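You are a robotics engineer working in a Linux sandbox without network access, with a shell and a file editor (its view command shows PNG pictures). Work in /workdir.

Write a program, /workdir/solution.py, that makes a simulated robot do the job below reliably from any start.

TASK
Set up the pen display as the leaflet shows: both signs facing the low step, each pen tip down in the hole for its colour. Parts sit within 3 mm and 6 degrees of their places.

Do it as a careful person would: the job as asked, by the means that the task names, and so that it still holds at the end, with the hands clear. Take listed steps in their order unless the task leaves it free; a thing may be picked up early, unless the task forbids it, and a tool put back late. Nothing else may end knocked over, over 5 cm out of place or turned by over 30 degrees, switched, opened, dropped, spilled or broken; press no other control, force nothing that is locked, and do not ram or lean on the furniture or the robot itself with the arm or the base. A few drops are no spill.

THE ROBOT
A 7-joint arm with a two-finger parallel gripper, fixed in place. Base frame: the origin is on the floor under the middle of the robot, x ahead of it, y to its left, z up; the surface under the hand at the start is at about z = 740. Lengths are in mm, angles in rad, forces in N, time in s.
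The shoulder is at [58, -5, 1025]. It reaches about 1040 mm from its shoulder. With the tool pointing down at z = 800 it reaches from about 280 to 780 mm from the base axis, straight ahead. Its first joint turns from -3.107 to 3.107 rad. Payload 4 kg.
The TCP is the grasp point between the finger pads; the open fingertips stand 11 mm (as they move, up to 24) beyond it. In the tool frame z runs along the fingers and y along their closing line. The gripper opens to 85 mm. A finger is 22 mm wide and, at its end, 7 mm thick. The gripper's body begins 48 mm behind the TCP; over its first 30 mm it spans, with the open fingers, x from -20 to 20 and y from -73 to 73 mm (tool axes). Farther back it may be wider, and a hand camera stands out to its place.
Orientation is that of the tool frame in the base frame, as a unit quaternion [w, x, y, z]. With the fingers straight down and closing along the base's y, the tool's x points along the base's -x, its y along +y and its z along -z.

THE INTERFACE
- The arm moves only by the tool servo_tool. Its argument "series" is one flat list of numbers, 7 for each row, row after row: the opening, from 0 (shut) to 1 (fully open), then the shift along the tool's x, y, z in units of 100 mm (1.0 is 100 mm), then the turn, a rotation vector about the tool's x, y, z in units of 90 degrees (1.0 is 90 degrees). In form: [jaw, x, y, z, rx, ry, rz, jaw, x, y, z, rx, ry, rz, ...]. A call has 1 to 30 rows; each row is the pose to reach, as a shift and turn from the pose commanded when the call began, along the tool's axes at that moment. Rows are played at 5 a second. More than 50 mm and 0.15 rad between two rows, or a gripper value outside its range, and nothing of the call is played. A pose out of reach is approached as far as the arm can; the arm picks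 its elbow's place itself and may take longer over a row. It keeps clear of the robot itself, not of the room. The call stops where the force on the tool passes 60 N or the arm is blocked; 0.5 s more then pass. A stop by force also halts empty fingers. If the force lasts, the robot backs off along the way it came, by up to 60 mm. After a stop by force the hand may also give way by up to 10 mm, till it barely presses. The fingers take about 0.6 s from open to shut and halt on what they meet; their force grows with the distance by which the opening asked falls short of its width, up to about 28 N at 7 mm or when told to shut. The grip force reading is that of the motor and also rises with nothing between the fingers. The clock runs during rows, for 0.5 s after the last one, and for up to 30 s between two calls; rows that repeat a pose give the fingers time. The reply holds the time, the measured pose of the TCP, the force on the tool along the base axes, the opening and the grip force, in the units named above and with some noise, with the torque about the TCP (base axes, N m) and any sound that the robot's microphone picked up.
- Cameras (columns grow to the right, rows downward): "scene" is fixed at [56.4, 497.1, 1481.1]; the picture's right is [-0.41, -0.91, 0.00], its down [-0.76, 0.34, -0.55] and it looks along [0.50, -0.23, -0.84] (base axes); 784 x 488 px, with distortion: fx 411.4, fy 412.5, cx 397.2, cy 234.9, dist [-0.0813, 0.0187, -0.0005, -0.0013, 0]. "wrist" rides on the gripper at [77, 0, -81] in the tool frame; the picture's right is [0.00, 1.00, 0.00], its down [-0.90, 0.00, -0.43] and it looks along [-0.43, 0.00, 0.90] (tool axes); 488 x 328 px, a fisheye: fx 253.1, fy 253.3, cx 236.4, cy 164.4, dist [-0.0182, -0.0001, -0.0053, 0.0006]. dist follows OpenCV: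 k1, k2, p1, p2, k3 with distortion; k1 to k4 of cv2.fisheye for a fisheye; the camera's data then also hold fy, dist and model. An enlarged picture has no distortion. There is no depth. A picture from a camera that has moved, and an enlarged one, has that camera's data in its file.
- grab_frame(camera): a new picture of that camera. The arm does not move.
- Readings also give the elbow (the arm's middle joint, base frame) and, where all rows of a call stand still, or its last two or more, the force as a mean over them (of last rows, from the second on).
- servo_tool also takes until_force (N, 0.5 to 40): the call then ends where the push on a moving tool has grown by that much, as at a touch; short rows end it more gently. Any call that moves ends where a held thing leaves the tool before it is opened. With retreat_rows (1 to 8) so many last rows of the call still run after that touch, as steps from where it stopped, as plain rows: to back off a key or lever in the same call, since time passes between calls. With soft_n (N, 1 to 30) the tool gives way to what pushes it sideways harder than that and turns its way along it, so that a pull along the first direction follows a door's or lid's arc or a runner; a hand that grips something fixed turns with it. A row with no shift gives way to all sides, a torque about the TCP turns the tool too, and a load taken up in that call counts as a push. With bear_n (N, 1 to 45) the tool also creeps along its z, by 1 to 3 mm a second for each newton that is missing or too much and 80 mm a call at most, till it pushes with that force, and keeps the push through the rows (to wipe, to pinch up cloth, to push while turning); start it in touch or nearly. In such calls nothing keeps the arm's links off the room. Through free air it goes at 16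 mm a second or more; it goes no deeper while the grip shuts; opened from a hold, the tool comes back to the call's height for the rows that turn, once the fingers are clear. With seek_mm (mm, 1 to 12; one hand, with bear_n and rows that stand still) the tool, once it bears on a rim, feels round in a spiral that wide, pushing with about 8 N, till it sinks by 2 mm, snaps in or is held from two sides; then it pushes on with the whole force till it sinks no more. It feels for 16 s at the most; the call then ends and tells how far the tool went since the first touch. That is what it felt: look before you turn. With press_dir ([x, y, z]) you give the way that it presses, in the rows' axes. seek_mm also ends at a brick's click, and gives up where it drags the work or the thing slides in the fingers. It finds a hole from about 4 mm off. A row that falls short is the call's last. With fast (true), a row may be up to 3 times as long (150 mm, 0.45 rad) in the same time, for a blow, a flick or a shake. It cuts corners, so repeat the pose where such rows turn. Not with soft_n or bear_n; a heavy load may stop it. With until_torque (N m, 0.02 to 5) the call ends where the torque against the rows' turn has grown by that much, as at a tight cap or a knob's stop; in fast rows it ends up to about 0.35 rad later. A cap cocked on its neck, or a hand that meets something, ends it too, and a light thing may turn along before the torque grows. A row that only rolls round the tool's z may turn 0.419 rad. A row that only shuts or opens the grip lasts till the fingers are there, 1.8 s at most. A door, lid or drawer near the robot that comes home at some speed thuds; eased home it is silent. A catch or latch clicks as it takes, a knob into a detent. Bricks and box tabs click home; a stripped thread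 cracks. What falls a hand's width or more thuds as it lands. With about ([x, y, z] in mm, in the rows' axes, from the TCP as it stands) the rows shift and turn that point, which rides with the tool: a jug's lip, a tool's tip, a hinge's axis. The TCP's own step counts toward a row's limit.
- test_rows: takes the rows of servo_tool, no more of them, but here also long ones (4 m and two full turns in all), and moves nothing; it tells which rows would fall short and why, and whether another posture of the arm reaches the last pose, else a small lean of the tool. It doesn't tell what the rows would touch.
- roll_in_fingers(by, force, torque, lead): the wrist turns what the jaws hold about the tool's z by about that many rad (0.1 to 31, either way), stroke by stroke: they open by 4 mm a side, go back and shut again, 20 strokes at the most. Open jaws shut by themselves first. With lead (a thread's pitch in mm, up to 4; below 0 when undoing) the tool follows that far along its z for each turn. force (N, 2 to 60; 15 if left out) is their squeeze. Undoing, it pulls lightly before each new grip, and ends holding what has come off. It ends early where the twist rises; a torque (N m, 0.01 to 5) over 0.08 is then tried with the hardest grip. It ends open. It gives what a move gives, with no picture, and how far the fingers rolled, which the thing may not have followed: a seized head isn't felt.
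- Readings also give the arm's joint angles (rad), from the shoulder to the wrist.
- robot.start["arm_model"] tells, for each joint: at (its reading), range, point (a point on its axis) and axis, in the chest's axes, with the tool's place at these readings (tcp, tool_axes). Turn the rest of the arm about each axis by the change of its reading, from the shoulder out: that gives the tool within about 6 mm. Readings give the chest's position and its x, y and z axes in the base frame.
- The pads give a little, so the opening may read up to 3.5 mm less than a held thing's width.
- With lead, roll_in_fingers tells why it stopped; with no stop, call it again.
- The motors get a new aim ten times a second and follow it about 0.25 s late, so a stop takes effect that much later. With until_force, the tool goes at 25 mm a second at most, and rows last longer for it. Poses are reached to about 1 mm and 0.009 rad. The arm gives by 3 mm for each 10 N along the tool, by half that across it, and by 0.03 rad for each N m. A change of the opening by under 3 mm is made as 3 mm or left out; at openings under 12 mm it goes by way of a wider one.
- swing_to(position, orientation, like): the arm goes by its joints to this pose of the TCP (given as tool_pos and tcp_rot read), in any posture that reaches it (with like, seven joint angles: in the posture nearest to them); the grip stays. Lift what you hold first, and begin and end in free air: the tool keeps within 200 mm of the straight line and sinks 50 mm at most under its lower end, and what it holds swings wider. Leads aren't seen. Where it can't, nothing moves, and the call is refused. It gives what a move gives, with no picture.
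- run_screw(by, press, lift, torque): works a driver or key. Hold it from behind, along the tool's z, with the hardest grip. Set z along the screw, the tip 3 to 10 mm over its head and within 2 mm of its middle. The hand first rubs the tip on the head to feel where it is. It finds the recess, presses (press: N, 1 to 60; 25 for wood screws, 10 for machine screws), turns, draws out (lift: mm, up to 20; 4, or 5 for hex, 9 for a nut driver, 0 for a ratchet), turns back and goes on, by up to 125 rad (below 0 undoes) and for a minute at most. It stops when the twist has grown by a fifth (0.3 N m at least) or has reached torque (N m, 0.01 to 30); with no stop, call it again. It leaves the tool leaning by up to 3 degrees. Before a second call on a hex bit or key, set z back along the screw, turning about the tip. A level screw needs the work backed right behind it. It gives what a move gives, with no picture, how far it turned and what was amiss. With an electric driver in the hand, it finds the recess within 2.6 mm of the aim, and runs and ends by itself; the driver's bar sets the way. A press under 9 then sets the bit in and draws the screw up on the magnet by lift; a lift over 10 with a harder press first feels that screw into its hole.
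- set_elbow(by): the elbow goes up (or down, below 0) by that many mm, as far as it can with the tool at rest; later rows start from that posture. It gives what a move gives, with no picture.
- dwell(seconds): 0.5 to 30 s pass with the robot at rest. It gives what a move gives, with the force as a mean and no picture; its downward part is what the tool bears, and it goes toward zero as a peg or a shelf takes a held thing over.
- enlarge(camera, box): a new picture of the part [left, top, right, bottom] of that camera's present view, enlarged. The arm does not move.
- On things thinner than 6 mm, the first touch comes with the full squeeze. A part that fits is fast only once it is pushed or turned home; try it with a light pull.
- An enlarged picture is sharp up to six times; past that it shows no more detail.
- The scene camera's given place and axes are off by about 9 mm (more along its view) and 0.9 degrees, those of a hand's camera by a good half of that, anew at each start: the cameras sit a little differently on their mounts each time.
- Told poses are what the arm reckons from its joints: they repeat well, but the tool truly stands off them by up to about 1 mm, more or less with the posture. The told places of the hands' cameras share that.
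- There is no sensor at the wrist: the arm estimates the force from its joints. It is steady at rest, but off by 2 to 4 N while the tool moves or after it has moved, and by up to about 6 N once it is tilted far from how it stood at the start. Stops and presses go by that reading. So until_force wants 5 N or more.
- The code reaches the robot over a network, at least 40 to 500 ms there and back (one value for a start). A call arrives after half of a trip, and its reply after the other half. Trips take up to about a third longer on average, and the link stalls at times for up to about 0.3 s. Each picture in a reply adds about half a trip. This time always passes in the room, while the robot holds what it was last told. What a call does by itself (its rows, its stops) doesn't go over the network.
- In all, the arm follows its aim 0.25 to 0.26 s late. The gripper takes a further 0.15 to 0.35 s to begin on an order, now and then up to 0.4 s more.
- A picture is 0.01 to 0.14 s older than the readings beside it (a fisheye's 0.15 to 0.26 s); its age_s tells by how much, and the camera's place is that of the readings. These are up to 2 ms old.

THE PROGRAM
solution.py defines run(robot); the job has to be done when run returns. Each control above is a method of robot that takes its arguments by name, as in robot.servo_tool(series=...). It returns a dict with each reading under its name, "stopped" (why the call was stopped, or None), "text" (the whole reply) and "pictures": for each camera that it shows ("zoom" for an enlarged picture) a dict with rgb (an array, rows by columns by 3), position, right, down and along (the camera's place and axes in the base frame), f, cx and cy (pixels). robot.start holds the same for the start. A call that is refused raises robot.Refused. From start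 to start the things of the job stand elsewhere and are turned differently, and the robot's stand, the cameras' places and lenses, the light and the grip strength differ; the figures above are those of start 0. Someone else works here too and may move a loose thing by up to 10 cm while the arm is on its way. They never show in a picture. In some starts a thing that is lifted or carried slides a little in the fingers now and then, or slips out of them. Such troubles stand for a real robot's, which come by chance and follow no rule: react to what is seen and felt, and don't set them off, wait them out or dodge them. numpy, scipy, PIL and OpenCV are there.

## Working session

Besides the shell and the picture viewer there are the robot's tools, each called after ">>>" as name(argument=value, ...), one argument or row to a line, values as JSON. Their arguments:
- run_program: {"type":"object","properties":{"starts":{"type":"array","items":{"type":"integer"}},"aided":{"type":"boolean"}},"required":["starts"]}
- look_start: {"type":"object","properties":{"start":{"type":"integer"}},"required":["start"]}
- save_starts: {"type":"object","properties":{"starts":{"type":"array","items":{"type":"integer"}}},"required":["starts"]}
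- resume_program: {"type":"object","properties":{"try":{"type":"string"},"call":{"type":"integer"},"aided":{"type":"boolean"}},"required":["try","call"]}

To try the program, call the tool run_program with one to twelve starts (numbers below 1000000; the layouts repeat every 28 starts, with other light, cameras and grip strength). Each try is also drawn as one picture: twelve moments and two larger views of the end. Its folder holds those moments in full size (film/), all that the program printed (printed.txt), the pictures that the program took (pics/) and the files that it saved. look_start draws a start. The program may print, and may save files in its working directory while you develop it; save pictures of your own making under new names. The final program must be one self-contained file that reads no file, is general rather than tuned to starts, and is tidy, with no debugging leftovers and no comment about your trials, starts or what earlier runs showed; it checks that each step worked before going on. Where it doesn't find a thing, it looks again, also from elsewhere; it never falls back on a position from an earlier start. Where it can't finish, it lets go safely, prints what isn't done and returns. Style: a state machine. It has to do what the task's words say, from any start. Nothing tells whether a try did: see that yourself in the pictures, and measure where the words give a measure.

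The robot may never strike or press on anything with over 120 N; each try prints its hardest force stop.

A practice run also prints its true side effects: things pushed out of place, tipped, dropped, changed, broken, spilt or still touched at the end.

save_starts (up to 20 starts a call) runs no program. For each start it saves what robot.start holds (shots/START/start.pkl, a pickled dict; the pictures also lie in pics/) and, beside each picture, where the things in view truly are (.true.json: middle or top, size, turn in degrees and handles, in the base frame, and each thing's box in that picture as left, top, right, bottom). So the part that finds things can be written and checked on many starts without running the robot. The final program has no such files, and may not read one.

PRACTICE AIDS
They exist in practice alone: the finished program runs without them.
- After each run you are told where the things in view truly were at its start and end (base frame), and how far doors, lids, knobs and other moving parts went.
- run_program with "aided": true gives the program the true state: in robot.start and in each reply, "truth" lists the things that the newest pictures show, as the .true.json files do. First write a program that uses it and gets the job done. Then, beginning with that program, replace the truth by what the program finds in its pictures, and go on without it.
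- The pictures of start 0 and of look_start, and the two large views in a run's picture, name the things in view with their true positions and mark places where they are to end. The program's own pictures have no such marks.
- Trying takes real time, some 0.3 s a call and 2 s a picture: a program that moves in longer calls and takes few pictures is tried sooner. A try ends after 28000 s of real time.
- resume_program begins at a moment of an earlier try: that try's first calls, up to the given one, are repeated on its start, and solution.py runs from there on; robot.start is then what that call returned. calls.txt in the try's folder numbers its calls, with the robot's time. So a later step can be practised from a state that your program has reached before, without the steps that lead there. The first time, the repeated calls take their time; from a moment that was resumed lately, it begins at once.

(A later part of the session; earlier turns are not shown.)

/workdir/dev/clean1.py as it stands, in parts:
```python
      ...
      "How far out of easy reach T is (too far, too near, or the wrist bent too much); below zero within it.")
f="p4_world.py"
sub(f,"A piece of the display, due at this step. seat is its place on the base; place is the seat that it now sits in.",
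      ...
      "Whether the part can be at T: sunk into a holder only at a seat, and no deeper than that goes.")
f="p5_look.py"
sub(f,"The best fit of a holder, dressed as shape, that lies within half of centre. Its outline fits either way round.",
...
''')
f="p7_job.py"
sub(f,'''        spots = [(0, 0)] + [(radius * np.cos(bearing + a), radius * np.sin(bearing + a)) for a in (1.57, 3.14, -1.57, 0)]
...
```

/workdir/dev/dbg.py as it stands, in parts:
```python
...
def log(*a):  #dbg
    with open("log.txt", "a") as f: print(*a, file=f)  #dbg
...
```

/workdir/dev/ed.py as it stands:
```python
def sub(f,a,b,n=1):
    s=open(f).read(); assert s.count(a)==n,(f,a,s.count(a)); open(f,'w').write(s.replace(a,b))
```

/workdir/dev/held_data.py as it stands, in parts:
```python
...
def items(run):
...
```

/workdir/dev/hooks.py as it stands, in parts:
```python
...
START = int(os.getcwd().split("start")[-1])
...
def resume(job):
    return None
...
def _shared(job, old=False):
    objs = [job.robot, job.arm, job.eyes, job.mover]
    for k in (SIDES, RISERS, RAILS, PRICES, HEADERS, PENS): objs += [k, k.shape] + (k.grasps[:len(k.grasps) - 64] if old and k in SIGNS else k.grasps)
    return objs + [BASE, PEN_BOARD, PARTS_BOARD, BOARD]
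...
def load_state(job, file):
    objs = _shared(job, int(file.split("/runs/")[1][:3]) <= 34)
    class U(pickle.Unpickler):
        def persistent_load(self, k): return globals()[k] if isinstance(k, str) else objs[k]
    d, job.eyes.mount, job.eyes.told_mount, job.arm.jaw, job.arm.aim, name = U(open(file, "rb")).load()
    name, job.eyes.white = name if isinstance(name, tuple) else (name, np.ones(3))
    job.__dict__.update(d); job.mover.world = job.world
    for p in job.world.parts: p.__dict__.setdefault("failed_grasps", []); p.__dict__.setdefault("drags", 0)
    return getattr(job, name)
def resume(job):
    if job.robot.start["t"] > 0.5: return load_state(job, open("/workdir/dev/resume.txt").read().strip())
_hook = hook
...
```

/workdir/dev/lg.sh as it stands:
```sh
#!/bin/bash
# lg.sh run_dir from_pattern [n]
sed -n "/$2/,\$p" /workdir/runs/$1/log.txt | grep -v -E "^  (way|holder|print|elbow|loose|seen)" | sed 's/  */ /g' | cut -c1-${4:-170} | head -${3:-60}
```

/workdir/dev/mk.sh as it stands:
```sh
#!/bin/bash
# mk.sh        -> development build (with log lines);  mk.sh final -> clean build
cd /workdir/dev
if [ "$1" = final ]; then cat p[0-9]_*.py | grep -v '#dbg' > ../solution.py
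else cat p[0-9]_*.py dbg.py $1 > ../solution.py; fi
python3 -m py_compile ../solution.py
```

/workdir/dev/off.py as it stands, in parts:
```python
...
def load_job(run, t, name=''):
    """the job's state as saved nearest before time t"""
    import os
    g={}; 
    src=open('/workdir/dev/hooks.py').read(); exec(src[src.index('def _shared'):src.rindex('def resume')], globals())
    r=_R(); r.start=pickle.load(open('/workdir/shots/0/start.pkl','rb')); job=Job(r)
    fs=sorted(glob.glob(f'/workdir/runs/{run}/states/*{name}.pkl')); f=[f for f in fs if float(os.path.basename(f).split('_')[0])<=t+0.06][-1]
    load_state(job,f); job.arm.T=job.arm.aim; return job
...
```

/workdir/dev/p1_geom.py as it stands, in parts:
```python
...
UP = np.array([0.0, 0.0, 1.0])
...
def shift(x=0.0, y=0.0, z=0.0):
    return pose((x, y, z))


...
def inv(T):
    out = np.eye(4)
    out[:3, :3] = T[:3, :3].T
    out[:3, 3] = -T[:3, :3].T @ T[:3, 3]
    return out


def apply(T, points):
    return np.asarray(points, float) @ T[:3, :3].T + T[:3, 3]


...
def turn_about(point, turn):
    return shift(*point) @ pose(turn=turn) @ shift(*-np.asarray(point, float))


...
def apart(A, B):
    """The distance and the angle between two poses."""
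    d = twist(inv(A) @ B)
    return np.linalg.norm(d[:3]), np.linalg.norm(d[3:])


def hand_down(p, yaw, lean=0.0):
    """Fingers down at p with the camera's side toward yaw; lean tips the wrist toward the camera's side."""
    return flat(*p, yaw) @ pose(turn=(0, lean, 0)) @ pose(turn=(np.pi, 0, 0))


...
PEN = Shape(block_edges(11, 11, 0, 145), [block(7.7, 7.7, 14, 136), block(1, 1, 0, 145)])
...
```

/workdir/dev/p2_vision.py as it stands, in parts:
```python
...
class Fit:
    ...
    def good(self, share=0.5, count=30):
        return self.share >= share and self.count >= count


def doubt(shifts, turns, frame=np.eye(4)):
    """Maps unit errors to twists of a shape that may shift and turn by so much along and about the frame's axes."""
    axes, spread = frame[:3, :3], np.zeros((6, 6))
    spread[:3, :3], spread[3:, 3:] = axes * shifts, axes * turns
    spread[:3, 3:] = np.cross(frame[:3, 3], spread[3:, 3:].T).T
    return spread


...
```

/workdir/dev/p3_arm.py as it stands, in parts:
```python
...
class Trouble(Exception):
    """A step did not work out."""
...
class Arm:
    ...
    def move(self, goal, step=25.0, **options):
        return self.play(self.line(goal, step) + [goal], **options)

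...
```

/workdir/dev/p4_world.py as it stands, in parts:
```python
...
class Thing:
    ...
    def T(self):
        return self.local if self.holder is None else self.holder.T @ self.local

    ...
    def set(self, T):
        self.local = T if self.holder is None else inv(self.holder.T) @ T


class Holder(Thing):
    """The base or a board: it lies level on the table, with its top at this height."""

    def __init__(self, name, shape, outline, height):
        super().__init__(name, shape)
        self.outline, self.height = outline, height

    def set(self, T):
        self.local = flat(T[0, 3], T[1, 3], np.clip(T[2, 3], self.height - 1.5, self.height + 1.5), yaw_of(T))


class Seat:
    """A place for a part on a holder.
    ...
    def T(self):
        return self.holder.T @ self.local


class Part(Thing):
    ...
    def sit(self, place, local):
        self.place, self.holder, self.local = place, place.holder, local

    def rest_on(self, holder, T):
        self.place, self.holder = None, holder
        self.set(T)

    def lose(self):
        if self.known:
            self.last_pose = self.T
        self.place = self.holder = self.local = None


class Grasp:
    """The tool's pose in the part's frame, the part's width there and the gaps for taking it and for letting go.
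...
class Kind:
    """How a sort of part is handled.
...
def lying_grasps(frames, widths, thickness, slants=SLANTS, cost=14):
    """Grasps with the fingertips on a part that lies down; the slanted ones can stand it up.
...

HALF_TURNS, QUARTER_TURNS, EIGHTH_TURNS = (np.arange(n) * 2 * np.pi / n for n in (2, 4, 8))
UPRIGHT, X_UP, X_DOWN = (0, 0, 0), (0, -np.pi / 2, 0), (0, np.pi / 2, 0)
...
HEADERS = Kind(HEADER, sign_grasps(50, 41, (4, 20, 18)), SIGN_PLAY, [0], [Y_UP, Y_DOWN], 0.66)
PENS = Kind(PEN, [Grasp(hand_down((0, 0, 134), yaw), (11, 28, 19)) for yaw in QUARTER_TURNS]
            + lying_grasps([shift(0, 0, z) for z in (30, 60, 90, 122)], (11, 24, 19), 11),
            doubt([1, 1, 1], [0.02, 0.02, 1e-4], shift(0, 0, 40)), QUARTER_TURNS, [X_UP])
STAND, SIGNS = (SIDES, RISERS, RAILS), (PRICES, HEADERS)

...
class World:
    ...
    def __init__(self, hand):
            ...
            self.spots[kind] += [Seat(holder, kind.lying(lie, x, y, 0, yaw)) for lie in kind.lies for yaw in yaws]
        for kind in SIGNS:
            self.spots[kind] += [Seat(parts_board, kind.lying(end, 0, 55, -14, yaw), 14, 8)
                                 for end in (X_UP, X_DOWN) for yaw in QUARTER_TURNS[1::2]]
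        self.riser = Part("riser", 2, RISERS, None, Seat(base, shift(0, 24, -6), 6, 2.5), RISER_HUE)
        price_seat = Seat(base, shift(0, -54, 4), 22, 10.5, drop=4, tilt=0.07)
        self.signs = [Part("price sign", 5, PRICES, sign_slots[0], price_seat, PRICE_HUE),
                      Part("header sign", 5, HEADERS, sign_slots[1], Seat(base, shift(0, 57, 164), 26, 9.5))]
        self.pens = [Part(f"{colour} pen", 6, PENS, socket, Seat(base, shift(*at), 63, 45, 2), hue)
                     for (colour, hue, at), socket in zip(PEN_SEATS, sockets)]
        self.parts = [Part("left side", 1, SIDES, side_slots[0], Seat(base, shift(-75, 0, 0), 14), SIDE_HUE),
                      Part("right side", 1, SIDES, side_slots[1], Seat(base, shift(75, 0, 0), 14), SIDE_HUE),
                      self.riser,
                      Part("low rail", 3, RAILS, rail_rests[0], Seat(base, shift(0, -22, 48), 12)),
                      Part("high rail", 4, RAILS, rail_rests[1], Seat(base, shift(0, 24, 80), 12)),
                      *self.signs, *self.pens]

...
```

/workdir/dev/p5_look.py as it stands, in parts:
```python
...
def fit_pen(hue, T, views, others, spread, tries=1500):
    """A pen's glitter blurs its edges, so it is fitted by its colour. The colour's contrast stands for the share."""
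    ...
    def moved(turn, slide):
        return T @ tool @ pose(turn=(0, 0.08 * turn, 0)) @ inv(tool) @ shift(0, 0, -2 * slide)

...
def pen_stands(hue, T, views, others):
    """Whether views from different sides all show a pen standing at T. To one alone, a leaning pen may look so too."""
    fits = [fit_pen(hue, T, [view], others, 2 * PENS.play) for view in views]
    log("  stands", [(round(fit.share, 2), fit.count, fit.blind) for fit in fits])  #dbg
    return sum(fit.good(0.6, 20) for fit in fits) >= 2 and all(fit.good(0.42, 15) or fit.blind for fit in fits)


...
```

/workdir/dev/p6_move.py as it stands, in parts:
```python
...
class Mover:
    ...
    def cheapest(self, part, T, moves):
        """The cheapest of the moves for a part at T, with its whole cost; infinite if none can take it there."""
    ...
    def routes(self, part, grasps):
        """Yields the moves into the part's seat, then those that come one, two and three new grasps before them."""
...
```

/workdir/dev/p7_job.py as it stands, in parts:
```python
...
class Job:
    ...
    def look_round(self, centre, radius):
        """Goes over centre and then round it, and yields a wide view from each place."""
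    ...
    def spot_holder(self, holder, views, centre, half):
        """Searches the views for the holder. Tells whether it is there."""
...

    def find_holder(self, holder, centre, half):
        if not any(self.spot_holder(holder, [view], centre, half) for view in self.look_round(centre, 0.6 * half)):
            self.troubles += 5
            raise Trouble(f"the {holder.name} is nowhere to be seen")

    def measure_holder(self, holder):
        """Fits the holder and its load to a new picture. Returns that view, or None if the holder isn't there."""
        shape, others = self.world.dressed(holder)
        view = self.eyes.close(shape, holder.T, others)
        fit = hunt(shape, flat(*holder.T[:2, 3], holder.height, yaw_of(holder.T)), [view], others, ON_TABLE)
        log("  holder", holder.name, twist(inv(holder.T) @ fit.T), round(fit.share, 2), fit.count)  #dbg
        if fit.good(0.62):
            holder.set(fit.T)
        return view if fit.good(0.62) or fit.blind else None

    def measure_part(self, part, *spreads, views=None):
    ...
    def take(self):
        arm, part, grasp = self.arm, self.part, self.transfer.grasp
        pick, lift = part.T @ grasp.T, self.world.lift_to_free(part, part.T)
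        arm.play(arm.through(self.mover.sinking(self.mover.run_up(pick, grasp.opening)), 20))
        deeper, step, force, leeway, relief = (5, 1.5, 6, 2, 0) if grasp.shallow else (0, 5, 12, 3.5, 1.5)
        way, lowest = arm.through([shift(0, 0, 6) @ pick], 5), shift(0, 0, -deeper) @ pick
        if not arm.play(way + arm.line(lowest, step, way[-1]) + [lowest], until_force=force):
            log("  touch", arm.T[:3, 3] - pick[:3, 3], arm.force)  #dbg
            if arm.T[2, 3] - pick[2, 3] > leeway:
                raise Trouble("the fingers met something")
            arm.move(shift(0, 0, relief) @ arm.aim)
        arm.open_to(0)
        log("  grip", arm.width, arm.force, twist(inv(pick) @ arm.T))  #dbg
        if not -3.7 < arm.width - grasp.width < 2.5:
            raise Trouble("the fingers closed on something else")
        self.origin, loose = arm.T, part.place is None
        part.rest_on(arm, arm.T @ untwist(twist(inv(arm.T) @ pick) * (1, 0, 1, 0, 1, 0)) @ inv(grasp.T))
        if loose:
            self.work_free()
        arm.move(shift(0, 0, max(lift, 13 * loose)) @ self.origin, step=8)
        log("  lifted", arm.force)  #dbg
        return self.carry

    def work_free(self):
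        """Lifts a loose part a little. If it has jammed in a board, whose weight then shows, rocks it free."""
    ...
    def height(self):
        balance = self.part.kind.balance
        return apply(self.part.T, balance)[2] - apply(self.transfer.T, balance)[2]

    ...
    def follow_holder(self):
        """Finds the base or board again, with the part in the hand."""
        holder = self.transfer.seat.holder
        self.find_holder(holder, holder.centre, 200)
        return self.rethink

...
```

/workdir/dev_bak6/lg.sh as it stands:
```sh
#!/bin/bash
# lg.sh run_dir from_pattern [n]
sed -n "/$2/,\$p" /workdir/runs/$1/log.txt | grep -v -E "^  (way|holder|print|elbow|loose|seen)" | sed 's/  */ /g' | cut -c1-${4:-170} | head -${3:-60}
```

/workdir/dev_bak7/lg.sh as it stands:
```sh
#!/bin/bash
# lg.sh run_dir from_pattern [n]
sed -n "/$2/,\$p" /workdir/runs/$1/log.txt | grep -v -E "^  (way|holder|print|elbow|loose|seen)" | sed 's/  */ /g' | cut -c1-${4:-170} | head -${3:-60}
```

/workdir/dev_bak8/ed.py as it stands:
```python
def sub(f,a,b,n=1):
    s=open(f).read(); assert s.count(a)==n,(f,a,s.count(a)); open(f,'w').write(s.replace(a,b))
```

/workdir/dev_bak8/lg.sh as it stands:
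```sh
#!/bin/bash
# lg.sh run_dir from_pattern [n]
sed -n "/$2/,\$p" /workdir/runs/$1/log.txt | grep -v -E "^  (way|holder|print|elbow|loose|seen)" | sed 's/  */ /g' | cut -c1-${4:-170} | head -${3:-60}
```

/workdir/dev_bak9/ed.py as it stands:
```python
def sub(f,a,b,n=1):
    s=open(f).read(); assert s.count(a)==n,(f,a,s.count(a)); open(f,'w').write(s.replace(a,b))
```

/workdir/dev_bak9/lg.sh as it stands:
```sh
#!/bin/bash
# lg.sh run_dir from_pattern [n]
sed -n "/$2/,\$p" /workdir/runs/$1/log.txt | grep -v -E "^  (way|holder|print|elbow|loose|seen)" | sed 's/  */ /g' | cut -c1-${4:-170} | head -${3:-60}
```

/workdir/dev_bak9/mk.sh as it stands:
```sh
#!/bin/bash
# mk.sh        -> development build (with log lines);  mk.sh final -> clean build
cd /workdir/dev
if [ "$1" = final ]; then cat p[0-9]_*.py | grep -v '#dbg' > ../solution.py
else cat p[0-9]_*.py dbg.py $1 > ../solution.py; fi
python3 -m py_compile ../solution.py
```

View /workdir/dev/a.png

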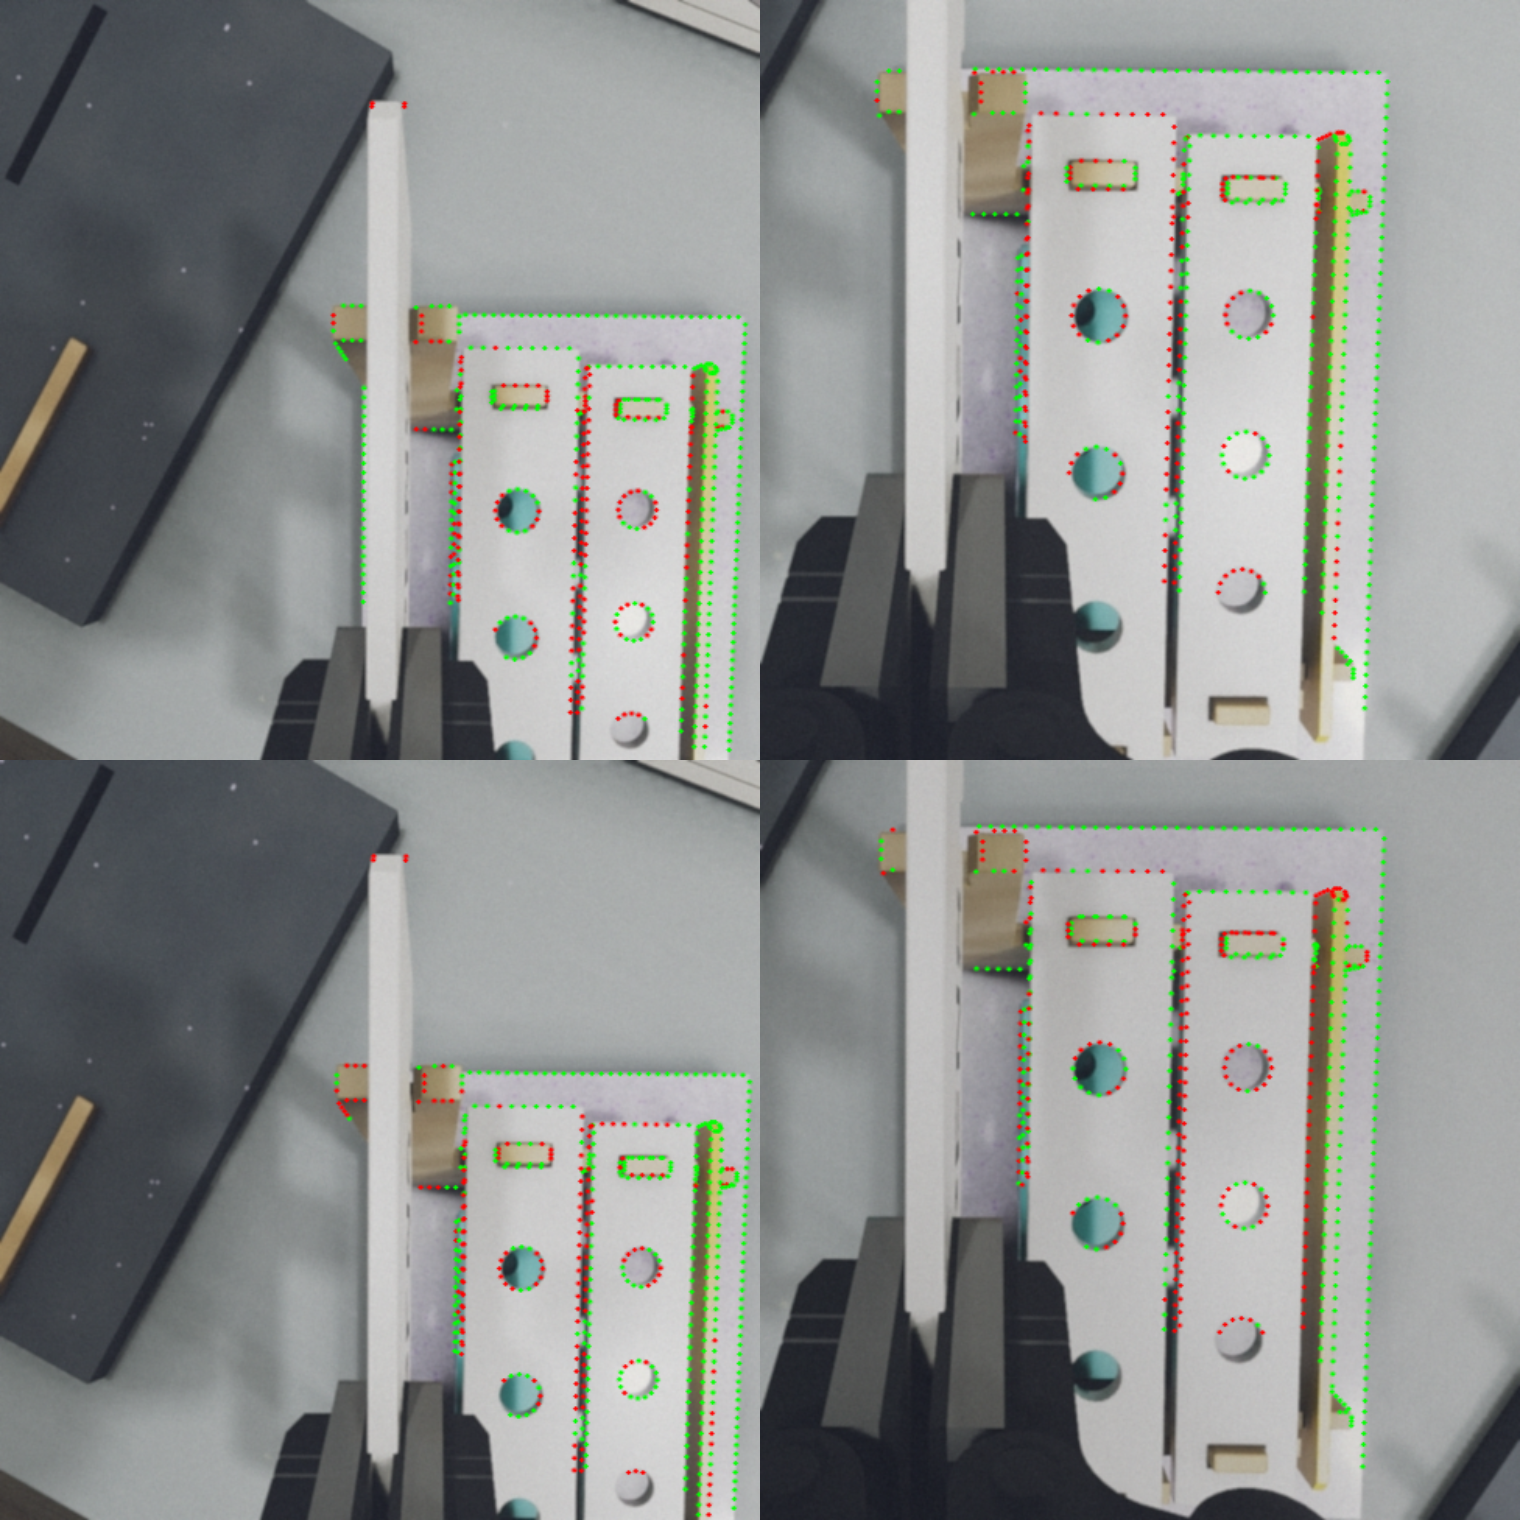

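```bash
cd /workdir/dev; cat > e2.py <<'EOF'
from ed import sub
f="p4_world.py"
sub(f,'''    """The base or a board: it lies level on the table, with its top at this height."""
''','''    """The base or a board: it lies level on the table, with its top at this height.

    A fit with less than least_share of its edges suggests that it has been moved."""
''')
sub(f,'''        self.outline, self.height = outline, height
''','''        self.outline, self.height, self.least_share = outline, height, 0.62
''')
sub(f,"Seat(base, shift(*at), 63, 45, 2)","Seat(base, shift(*at), 63, 36, 2)")
f="p7_job.py"
sub(f,'''    def find_holder(self, holder, centre, half):
        if not any(self.spot_holder(holder, [view], centre, half) for view in self.look_round(centre, 0.6 * half)):
            self.troubles += 5
            raise Trouble(f"the {holder.name} is nowhere to be seen")
''','''    def find_holder(self, holder, centre, half):
        if not any(self.spot_holder(holder, [view], centre, half) for view in self.look_round(centre, 0.6 * half)):
            self.troubles += 5
            raise Trouble(f"the {holder.name} is nowhere to be seen")

    def find_again(self, holder):
        """Finds a holder that seemed to have moved. If it has not, it shows poorly, and less is asked of its fits."""
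        before = holder.T
        self.find_holder(holder, holder.centre, 200)
        distance, angle = apart(before, holder.T)
        if distance < 2 and angle < 0.015:
            holder.least_share = max(holder.least_share - 0.1, 0.35)
''')
sub(f,'''        if fit.good(0.62):
            holder.set(fit.T)
        return view if fit.good(0.62) or fit.blind else None
''','''        if fit.good(holder.least_share):
            holder.set(fit.T)
        return view if fit.good(holder.least_share) or fit.blind else None
''')
sub(f,'''        holder = self.transfer.seat.holder
        self.find_holder(holder, holder.centre, 200)
        return self.rethink''','''        self.find_again(self.transfer.seat.holder)
        return self.rethink''')
sub(f,'''                self.find_holder(holder, holder.centre, 200)
            for part''','''                self.find_again(holder)
            for part''')
sub(f,'''        if loose:
            self.work_free()
        arm.move(shift(0, 0, max(lift, 13 * loose)) @ self.origin, step=8)
''','''        if part.kind is PENS and part.T[2, 2] > 0.9:
            arm.move(shift(*lift * part.T[:3, 2] / part.T[2, 2]) @ self.origin, step=8)
        else:
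            if loose:
                self.work_free()
            arm.move(shift(0, 0, max(lift, 13 * loose)) @ self.origin, step=8)
''')
f="p5_look.py"
sub(f,'''    """Whether views from different sides all show a pen standing at T. To one alone, a leaning pen may look so too."""
    fits = [fit_pen(hue, T, [view], others, 2 * PENS.play) for view in views]
    log("  stands", [(round(fit.share, 2), fit.count, fit.blind) for fit in fits])  #dbg
    return sum(fit.good(0.6, 20) for fit in fits) >= 2 and all(fit.good(0.42, 15) or fit.blind for fit in fits)
''','''    """Whether views from different sides all show a pen at T, leaning no more than it can with its tip in the hole."""
    fits = [fit_pen(hue, T, [view], others, 2 * PENS.play) for view in views]
    together = fit_pen(hue, T, views, others, doubt([1.5, 1.5, 4], [0.08, 0.08, 1e-4], shift(0, 0, 58)), 3000)
    lean = np.linalg.norm(apply(inv(T) @ together.T, PEN.high[2] * UP)[:2])
    log("  stands", [(round(fit.share, 2), fit.count) for fit in fits], round(lean, 1))  #dbg
    return (lean < 10 and sum(fit.good(0.6, 20) for fit in fits) >= 2
            and all(fit.good(0.42, 15) or fit.blind for fit in fits))
''')
sub("hooks.py",'''    for p in job.world.parts: p.__dict__.setdefault''','''    for h in job.world.holders: h.__dict__.setdefault("least_share", 0.62)
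    for p in job.world.parts: p.__dict__.setdefault''')
EOF
python3 e2.py; ./mk.sh; ls ../runs/046_start234/states | tail -8; ls ../runs/046_start237/states | grep -E "^004[23]"; grep -E " 43[01]\.[0-9] s" ../runs/046_start237/calls.txt;  grep -E " (73[12]|746)\.[0-9] s" ../runs/046_start234/calls.txt; cat resume.txt
```

```text
00683.2_insert.pkl
00701.8_choose.pkl
00708.6_take.pkl
00731.9_insert.pkl
00746.1_choose.pkl
00753.1_take.pkl
00776.0_insert.pkl
00794.4_choose.pkl
00424.4_insert.pkl
00430.7_insert.pkl
202 430.7 s servo_tool
203 430.8 s enlarge
298 731.9 s servo_tool
299 732.4 s enlarge
305 746.1 s servo_tool
306 746.5 s enlarge
/workdir/runs/042_start225/states/00864.3_choose.pkl
```

```bash
cd /workdir/dev; python3 - <<'EOF'
from ed import sub
sub("hooks.py",'''    if job.robot.start["t"] > 0.5: return load_state(job, open("/workdir/dev/resume.txt").read().strip())''',
'''    files = [f for f in open("/workdir/dev/resume.txt").read().split() if f"start{START}/" in f]
    if job.robot.start["t"] > 0.5: return load_state(job, min(files, key=lambda f: abs(float(os.path.basename(f).split("_")[0]) - job.robot.start["t"])))''')
EOF
cat > resume.txt <<'EOF'
/workdir/runs/046_start234/states/00746.1_choose.pkl
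/workdir/runs/046_start234/states/00731.9_insert.pkl
/workdir/runs/046_start237/states/00430.7_insert.pkl
EOF
```

```text
(no output)
```

>>> resume_program(
  try="046_start234",
  call=305,
  aided=true,
)

```text
start 234: the program ran to its end; ended at 991 s after 103 calls; force stops 0; side effects: none; picture: runs/047_start234/film.png
truly, at the start (base frame, mm): resin base middle [254.0, 414.0, 752.0], turned 10.0 degrees; stepped side middle [89.0, 745.0, 846.0], turned -50.0 degrees; stepped side middle [137.0, 687.0, 846.0], turned -50.0 degrees; riser block middle [185.0, 636.0, 777.0], turned 40.0 degrees; pen rail middle [12.0, 582.0, 770.0], turned -50.0 degrees; pen rail middle [55.0, 618.0, 770.0], turned -50.0 degrees; header sign middle [562.0, 305.0, 775.0], turned -49.0 degrees; price sign middle [513.0, 262.0, 766.0], turned -49.0 degrees; green click pen middle [445.0, 126.0, 830.0], turned -49.0 degrees; blue click pen middle [451.0, 211.0, 830.0], turned -49.0 degrees; purple click pen middle [368.0, 214.0, 830.0], turned -49.0 degrees; red click pen middle [492.0, 163.0, 830.0], turned -49.0 degrees; gold click pen middle [412.0, 256.0, 830.0], turned -49.0 degrees; pink click pen middle [406.0, 171.0, 830.0], turned -49.0 degrees; stand parts board middle [94.0, 651.0, 753.0], turned -50.0 degrees
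truly, at the end (base frame, mm): resin base middle [254.0, 414.0, 752.0], turned 10.0 degrees; stepped side middle [328.0, 428.0, 852.0], turned 10.0 degrees; stepped side middle [180.0, 403.0, 852.0], turned 10.0 degrees; riser block middle [250.0, 438.0, 777.0], turned 10.0 degrees; pen rail middle [257.0, 393.0, 816.0], turned -170.0 degrees; pen rail middle [250.0, 438.0, 848.0], turned -170.0 degrees; header sign middle [244.0, 470.0, 953.0], turned 9.0 degrees; price sign middle [263.0, 361.0, 784.0], turned 10.0 degrees; green click pen middle [210.0, 430.0, 862.0], turned -170.0 degrees; blue click pen middle [252.0, 437.0, 862.0], turned -170.0 degrees; purple click pen middle [288.0, 446.0, 862.0], turned -170.0 degrees; red click pen middle [218.0, 388.0, 830.0], turned -170.0 degrees; gold click pen middle [259.0, 398.0, 834.0], turned -171.0 degrees; pink click pen middle [298.0, 398.0, 830.0], turned -170.0 degrees; pen display leaflet middle [502.0, 636.0, 873.0], turned -42.0 degrees; pen and sign board middle [483.0, 236.0, 769.0], turned -49.0 degrees
inspect gold pen: it has left its place
drag gold pen: the fingers cannot get at it
drag gold pen: the fingers cannot get at it
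drag gold pen: the fingers cannot get at it
Not done: gold pen
VERDICT ['gold pen 7.1mm 14deg'] t 990
```

>>> resume_program(
  try="046_start234",
  call=298,
  aided=true,
)

```text
start 234: the program ran to its end; ended at 827 s after 42 calls; force stops 0; side effects: none; picture: runs/048_start234/film.png
truly, at the start (base frame, mm): resin base middle [254.0, 414.0, 752.0], turned 10.0 degrees; stepped side middle [89.0, 745.0, 846.0], turned -50.0 degrees; stepped side middle [137.0, 687.0, 846.0], turned -50.0 degrees; riser block middle [185.0, 636.0, 777.0], turned 40.0 degrees; pen rail middle [12.0, 582.0, 770.0], turned -50.0 degrees; pen rail middle [55.0, 618.0, 770.0], turned -50.0 degrees; header sign middle [562.0, 305.0, 775.0], turned -49.0 degrees; price sign middle [513.0, 262.0, 766.0], turned -49.0 degrees; green click pen middle [445.0, 126.0, 830.0], turned -49.0 degrees; blue click pen middle [451.0, 211.0, 830.0], turned -49.0 degrees; purple click pen middle [368.0, 214.0, 830.0], turned -49.0 degrees; red click pen middle [492.0, 163.0, 830.0], turned -49.0 degrees; gold click pen middle [412.0, 256.0, 830.0], turned -49.0 degrees; pink click pen middle [406.0, 171.0, 830.0], turned -49.0 degrees; stand parts board middle [94.0, 651.0, 753.0], turned -50.0 degrees
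truly, at the end (base frame, mm): resin base middle [254.0, 414.0, 752.0], turned 10.0 degrees; stepped side middle [328.0, 428.0, 852.0], turned 10.0 degrees; stepped side middle [180.0, 403.0, 852.0], turned 10.0 degrees; riser block middle [250.0, 438.0, 777.0], turned 10.0 degrees; pen rail middle [257.0, 393.0, 816.0], turned -170.0 degrees; pen rail middle [250.0, 438.0, 848.0], turned -170.0 degrees; header sign middle [244.0, 470.0, 953.0], turned 9.0 degrees; price sign middle [263.0, 361.0, 784.0], turned 10.0 degrees; green click pen middle [210.0, 430.0, 862.0], turned -170.0 degrees; blue click pen middle [252.0, 437.0, 862.0], turned -170.0 degrees; purple click pen middle [290.0, 447.0, 862.0], turned -170.0 degrees; red click pen middle [216.0, 387.0, 830.0], turned -170.0 degrees; gold click pen middle [258.0, 394.0, 830.0], turned -171.0 degrees; pink click pen middle [295.0, 398.0, 830.0], turned -170.0 degrees; pen display leaflet middle [502.0, 636.0, 873.0], turned -42.0 degrees; stand parts board middle [94.0, 651.0, 753.0], turned -50.0 degrees
The pen display is set up.
VERDICT ok t 826
```

>>> resume_program(
  try="046_start237",
  call=202,
  aided=true,
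)

```text
start 237: the program ran to its end; ended at 757 s after 171 calls; force stops 0; side effects: none; picture: runs/049_start237/film.png
truly, at the start (base frame, mm): resin base middle [458.0, 382.0, 752.0], turned 75.0 degrees; stepped side middle [258.0, 694.0, 846.0], turned -44.0 degrees; stepped side middle [311.0, 641.0, 846.0], turned -44.0 degrees; riser block middle [364.0, 595.0, 777.0], turned 46.0 degrees; pen rail middle [197.0, 524.0, 770.0], turned -44.0 degrees; pen rail middle [237.0, 565.0, 770.0], turned -44.0 degrees; header sign middle [758.0, 278.0, 775.0], turned -47.0 degrees; price sign middle [711.0, 234.0, 766.0], turned -47.0 degrees; green click pen middle [649.0, 95.0, 830.0], turned -47.0 degrees; blue click pen middle [651.0, 180.0, 830.0], turned -47.0 degrees; purple click pen middle [568.0, 180.0, 830.0], turned -47.0 degrees; red click pen middle [694.0, 134.0, 830.0], turned -47.0 degrees; gold click pen middle [610.0, 224.0, 830.0], turned -47.0 degrees; pink click pen middle [608.0, 139.0, 830.0], turned -47.0 degrees; stand parts board middle [272.0, 601.0, 753.0], turned -44.0 degrees
truly, at the end (base frame, mm): resin base middle [458.0, 382.0, 752.0], turned 75.0 degrees; stepped side middle [477.0, 455.0, 852.0], turned 75.0 degrees; stepped side middle [437.0, 310.0, 852.0], turned 75.0 degrees; riser block middle [435.0, 389.0, 777.0], turned 75.0 degrees; pen rail middle [479.0, 376.0, 816.0], turned -105.0 degrees; pen rail middle [435.0, 388.0, 848.0], turned -105.0 degrees; header sign middle [403.0, 397.0, 953.0], turned 75.0 degrees; price sign middle [510.0, 367.0, 784.0], turned 75.0 degrees; green click pen middle [423.0, 350.0, 862.0], turned -105.0 degrees; blue click pen middle [433.0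, 388.0, 862.0], turned -105.0 degrees; purple click pen middle [444.0, 428.0, 862.0], turned -105.0 degrees; red click pen middle [467.0, 338.0, 830.0], turned -105.0 degrees; gold click pen middle [480.0, 376.0, 830.0], turned -105.0 degrees; pink click pen middle [488.0, 415.0, 830.0], turned -105.0 degrees; pen display leaflet middle [658.0, 668.0, 873.0], turned -36.0 degrees; pen and sign board middle [682.0, 206.0, 769.0], turned -47.0 degrees
The pen display is set up.
VERDICT ok t 757
```

```bash
cd /workdir/runs; ../dev/lg.sh 047_start234 "inspect" 40 150; grep -A12 "insert gold" 048_start234/log.txt | sed 's/  */ /g' | cut -c1-130 | head -24; ls 047_start234/states
```

```text
[795] inspect J [ 0.6 0.5 -0.6 1.5 0.3 1.3 -1.1]
 inspect price sign [-0.167 0.05 -0.113 -0.008 -0.001 0.002] 0.89 563
 inspect header sign [-0.908 -0.153 0.436 0.002 -0. -0.002] 0.87 599
 stands [(0.74, 61), (0.81, 67), (0.85, 71)] 4.9
 stands [(0.84, 70), (0.85, 71), (0.85, 71)] 6.3
 stands [(0.88, 73), (0.75, 62), (0.86, 68)] 6.5
 stands [(0.74, 60), (0.88, 74), (0.86, 72)] 3.6
 stands [(0.71, 60), (0.52, 40), (0.51, 42)] 21.6
TROUBLE it has left its place 810.2 19.1 None
[810] recover gold pen J [ 0.6 0.5 -1. 1.2 0.4 1.6 0.3]
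[819] survey gold pen J [ 0.7 0.5 -1. 1. 0.4 1.8 0.3]
[833] locate gold pen J [ 1.4 1. -0.8 0.4 0.7 1.8 0.4]
 stands [(0.9, 71), (0.88, 72), (0.8, 68)] 20.1
 examine [258.647 388.976 765.199 -0.06 -0.262 -2.959] 0.99 261 True -1.6
 examine [263.114 416.528 922.742 0.262 -3.071 0.257] 0.95 240 True -4.0
 settle [-0.61 -3.52 7.941 -0.086 -0.269 -3.128] 1.68
 settle [-3.52 0.61 7.941 0.178 0.092 1.567] 1.68
 settle [ 0.61 3.52 7.941 0.172 -0.055 0.001] 1.68
 settle [ 3.52 -0.61 7.941 0.092 -0.178 -1.566] 1.68
[850] choose gold pen J [ 1. 0.4 -0.2 1.5 0.1 1.2 -2.8]
[850] drag gold pen J [ 1. 0.4 -0.2 1.5 0.1 1.2 -2.8]
TROUBLE the fingers cannot get at it 849.5 25.2 None
[850] recover gold pen J [ 1. 0.4 -0.2 1.5 0.1 1.2 -2.8]
[860] survey gold pen J [ 1. 0.4 -0.2 1.4 0.1 1.4 -2.7]
[874] locate gold pen J [ 1.4 0.9 -0.3 0.4 0.2 1.8 -2.2]
 stands [(0.85, 70), (0.95, 74), (0.68, 52)] 21.2
 examine [261.33 386.664 767.6 -0.036 -0.297 -2.954] 0.96 263 True -3.7
 examine [262.336 418.222 924.677 0.268 -3.091 0.302] 0.91 238 True -3.6
 settle [ 1.953 -6.287 10.324 -0.064 -0.308 -3.123] 1.71
 settle [-6.287 -1.953 10.324 0.187 0.122 1.568] 1.71
 settle [-1.953 6.287 10.324 0.197 -0.041 0.003] 1.71
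 settle [ 6.287 1.953 10.324 0.122 -0.187 -1.562] 1.71
[890] choose gold pen J [ 0.4 0.7 -1.2 1.5 0.6 1.4 1.3]
[890] drag gold pen J [ 0.4 0.7 -1.2 1.5 0.6 1.4 1.3]
TROUBLE the fingers cannot get at it 889.6 31.3 None
[890] recover gold pen J [ 0.4 0.7 -1.2 1.5 0.6 1.4 1.3]
[899] survey gold pen J [ 0.4 0.6 -1.3 1.4 0.6 1.5 1.4]
[914] locate gold pen J [ 1.4 1. -1. 0.4 0.9 1.9 1.6]
 stands [(0.7, 54), (0.98, 77), (0.85, 70)] 19.9
 examine [262.629 386.965 767.944 -0.018 -0.295 -2.953] 0.95 261 True -4.0
[732] insert gold pen J [ 1. 0.4 -0.2 1.6 0.1 1.1 -2.6]
 holder base [-0.205 -0.006 -0.061 -0.001 -0.001 0. ] 0.8 775
 down [ 0.874 0.384 1.701 -0. -0.003 -0.003] [ 0.01 -1.118 0.2 ]
 seen [ 0.874 0.384 1.701 -0. -0.003 -0.003]
[740] release gold pen J [ 1. 0.5 -0.2 1.8 0.1 0.9 -2.6]
[745] check_pen gold pen J [ 1. 0.4 -0.2 1.7 0.1 1.1 -2.6]
 way 30.0 level 999
 stands [(0.95, 77), (0.92, 74)] 3.7
[752] choose gold pen J [ 0.7 0.4 -0.6 1.6 0.2 1.2 -1.2]
[752] approach pink pen J [ 0.7 0.4 -0.6 1.6 0.2 1.2 -1.2]
 plan base [ 40. -22. -6.5 0. 0. 3.142] grasp [ 0. 0. 134. 2.221 2.221 0. ] 0.3
 way 30.0 level 1000
 holder pen board [-0.425 -0.441 -0.035 0. 0. 0. ] 0.97 455
00746.1_choose.pkl
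00753.1_take.pkl
00776.0_insert.pkl
00794.9_choose.pkl
00819.3_survey.pkl
00833.1_locate.pkl
00849.5_choose.pkl
00860.0_survey.pkl
00873.6_locate.pkl
00889.6_choose.pkl
00899.1_survey.pkl
00913.6_locate.pkl
00929.6_choose.pkl
00938.5_survey.pkl
00952.0_locate.pkl
00967.8_choose.pkl
```

```bash
cd /workdir/dev; cat > t16.py <<'EOF'
from off import *
log=lambda *a: None
base_grasps=list(PENS.grasps)
def extra(zs,leans,yaws,opening): return [Grasp(hand_down((0,0,z),yaw,lean),(11,opening,19),6) for z in zs for lean in leans for yaw in yaws]
sets={'now':[], 'a':extra((140,),(0,0.25,-0.25),QUARTER_TURNS,21),'b':extra((140,),(0,0.25,-0.25),EIGHTH_TURNS,21),'c':extra((140,),(0,0.25,-0.25,0.5,-0.5),EIGHTH_TURNS,21)}
for run in sys.argv[1:]:
    job=load_job(run,1e4,'choose'); w=job.world; job.arm.width=20
    for name,g in sets.items():
        PENS.grasps[:]=base_grasps+g; res=''; t0=time.time()
        for k,pen in enumerate(w.pens):
            for later in w.pens[k+1:]: later.lose()
            for a in np.arange(8)*np.pi/4+0.2:
                T=pen.seat.T@shift(0,0,7.5)@turn_about((0,0,52),0.245*np.array([np.cos(a),np.sin(a),0]))
                pen.rest_on(None,T)
                m=next(iter(job.mover.routes(pen,PENS.grasps)))
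                res+='.' if job.mover.cheapest(pen,T,m)[0]<np.inf else 'X'
            res+=' '
            for p in w.pens: p.sit(p.seat,p.seat.local)
        print(run,name,res,round(time.time()-t0))
EOF
export OMP_NUM_THREADS=1 OPENBLAS_NUM_THREADS=1; (python3 t16.py 046_start234 046_start240 & python3 t16.py 046_start238 046_start236; wait)
```

```text
046_start234 now ...XXX.. ...XXXX. ..XXXXX. ...XXX.. ...XXX.. ...XXX..  8
046_start234 a ...XXX.. ...XXX.. ...XXX.. ........ .....X.. .....X..  14
046_start234 b ...XXX.. ...XXX.. ...XXX.. ........ .....X.. .....X..  19
046_start234 c ...XXX.. ...XXX.. ...XXX.. ........ .....X.. .....X..  25
046_start238 now ...XXXXX ...XXXX. ..XXXXX. ...XXX.. ...XXX.. ...XXX..  10
046_start238 a ...XXXX. ...XXX.. ...XXX.. .....X.. .....X.. .....X..  21
046_start238 b ...XXXX. ...XXX.. ...XXX.. .....X.. .....X.. .....X..  21
046_start238 c ...XXX.. ...XXX.. ...XXX.. .....X.. .....X.. .....X..  24Traceback (most recent call last):
  File "/workdir/dev/t16.py", line 15, in <module>
    m=next(iter(job.mover.routes(pen,PENS.grasps)))
  File "core", line 1437, in routes
  File "core", line 1417, in puts
  File "core", line 1404, in hand_cost
  File "core", line 994, in gap
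AttributeError: 'Grasp' object has no attribute 'boxes'
Traceback (most recent call last):
  File "/workdir/dev/t16.py", line 15, in <module>
    m=next(iter(job.mover.routes(pen,PENS.grasps)))
  File "core", line 1437, in routes
  File "core", line 1417, in puts
  File "core", line 1404, in hand_cost
  File "core", line 994, in gap
AttributeError: 'Grasp' object has no attribute 'boxes'
```

```bash
cd /workdir/dev; cat > e3.py <<'EOF'
from ed import sub
f="p4_world.py"
sub(f,'''PENS = Kind(PEN, [Grasp(hand_down((0, 0, 134), yaw), (11, 28, 19)) for yaw in QUARTER_TURNS]
            + lying_grasps([shift(0, 0, z) for z in (30, 60, 90, 122)], (11, 24, 19), 11),
            doubt([1, 1, 1], [0.02, 0.02, 1e-4], shift(0, 0, 40)), QUARTER_TURNS, [X_UP])
''','''PENS = Kind(PEN, pen_grasps(), doubt([1, 1, 1], [0.02, 0.02, 1e-4], shift(0, 0, 40)), QUARTER_TURNS, [X_UP])
''')
sub(f,'''HALF_TURNS, QUARTER_TURNS, EIGHTH_TURNS =''','''def pen_grasps():
    """Best is the grasp along a standing pen; the last ones are for a pen that leans toward its neighbours."""
    return ([Grasp(hand_down((0, 0, 134), yaw), (11, 28, 19)) for yaw in QUARTER_TURNS]
            + lying_grasps([shift(0, 0, z) for z in (30, 60, 90, 122)], (11, 24, 19), 11)
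            + [Grasp(hand_down((0, 0, 140), yaw, lean), (11, 21, 19), 9)
               for yaw in QUARTER_TURNS for lean in (0, 0.25, -0.25)])


HALF_TURNS, QUARTER_TURNS, EIGHTH_TURNS =''')
sub("hooks.py","(k.grasps[:len(k.grasps) - 64] if old and k in SIGNS else k.grasps)","(k.grasps[:-12] if old and k is PENS else k.grasps)")
sub("hooks.py","<= 34)","<= 49)")
EOF
python3 e3.py; ./mk.sh
```

```text
(no output)
```

>>> resume_program(
  try="046_start234",
  call=305,
  aided=true,
)

```text
start 234: the program ran to its end; ended at 919 s after 74 calls; force stops 0; side effects: none; picture: runs/050_start234/film.png
truly, at the start (base frame, mm): resin base middle [254.0, 414.0, 752.0], turned 10.0 degrees; stepped side middle [89.0, 745.0, 846.0], turned -50.0 degrees; stepped side middle [137.0, 687.0, 846.0], turned -50.0 degrees; riser block middle [185.0, 636.0, 777.0], turned 40.0 degrees; pen rail middle [12.0, 582.0, 770.0], turned -50.0 degrees; pen rail middle [55.0, 618.0, 770.0], turned -50.0 degrees; header sign middle [562.0, 305.0, 775.0], turned -49.0 degrees; price sign middle [513.0, 262.0, 766.0], turned -49.0 degrees; green click pen middle [445.0, 126.0, 830.0], turned -49.0 degrees; blue click pen middle [451.0, 211.0, 830.0], turned -49.0 degrees; purple click pen middle [368.0, 214.0, 830.0], turned -49.0 degrees; red click pen middle [492.0, 163.0, 830.0], turned -49.0 degrees; gold click pen middle [412.0, 256.0, 830.0], turned -49.0 degrees; pink click pen middle [406.0, 171.0, 830.0], turned -49.0 degrees; stand parts board middle [94.0, 651.0, 753.0], turned -50.0 degrees
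truly, at the end (base frame, mm): resin base middle [254.0, 414.0, 752.0], turned 10.0 degrees; stepped side middle [328.0, 427.0, 852.0], turned 10.0 degrees; stepped side middle [180.0, 402.0, 852.0], turned 10.0 degrees; riser block middle [250.0, 438.0, 777.0], turned 10.0 degrees; pen rail middle [259.0, 392.0, 816.0], turned -170.0 degrees; pen rail middle [250.0, 438.0, 848.0], turned -170.0 degrees; header sign middle [244.0, 470.0, 953.0], turned 9.0 degrees; price sign middle [263.0, 361.0, 784.0], turned 10.0 degrees; green click pen middle [210.0, 429.0, 862.0], turned -170.0 degrees; blue click pen middle [252.0, 439.0, 862.0], turned -170.0 degrees; purple click pen middle [288.0, 446.0, 862.0], turned -170.0 degrees; red click pen middle [221.0, 384.0, 830.0], turned -170.0 degrees; gold click pen middle [257.0, 393.0, 830.0], turned -170.0 degrees; pink click pen middle [300.0, 397.0, 830.0], turned -170.0 degrees; pen display leaflet middle [502.0, 636.0, 873.0], turned -42.0 degrees; stand parts board middle [94.0, 651.0, 753.0], turned -50.0 degrees
inspect gold pen: it has left its place
The pen display is set up.
VERDICT ['pink pen 3.5mm 4deg'] t 918
```

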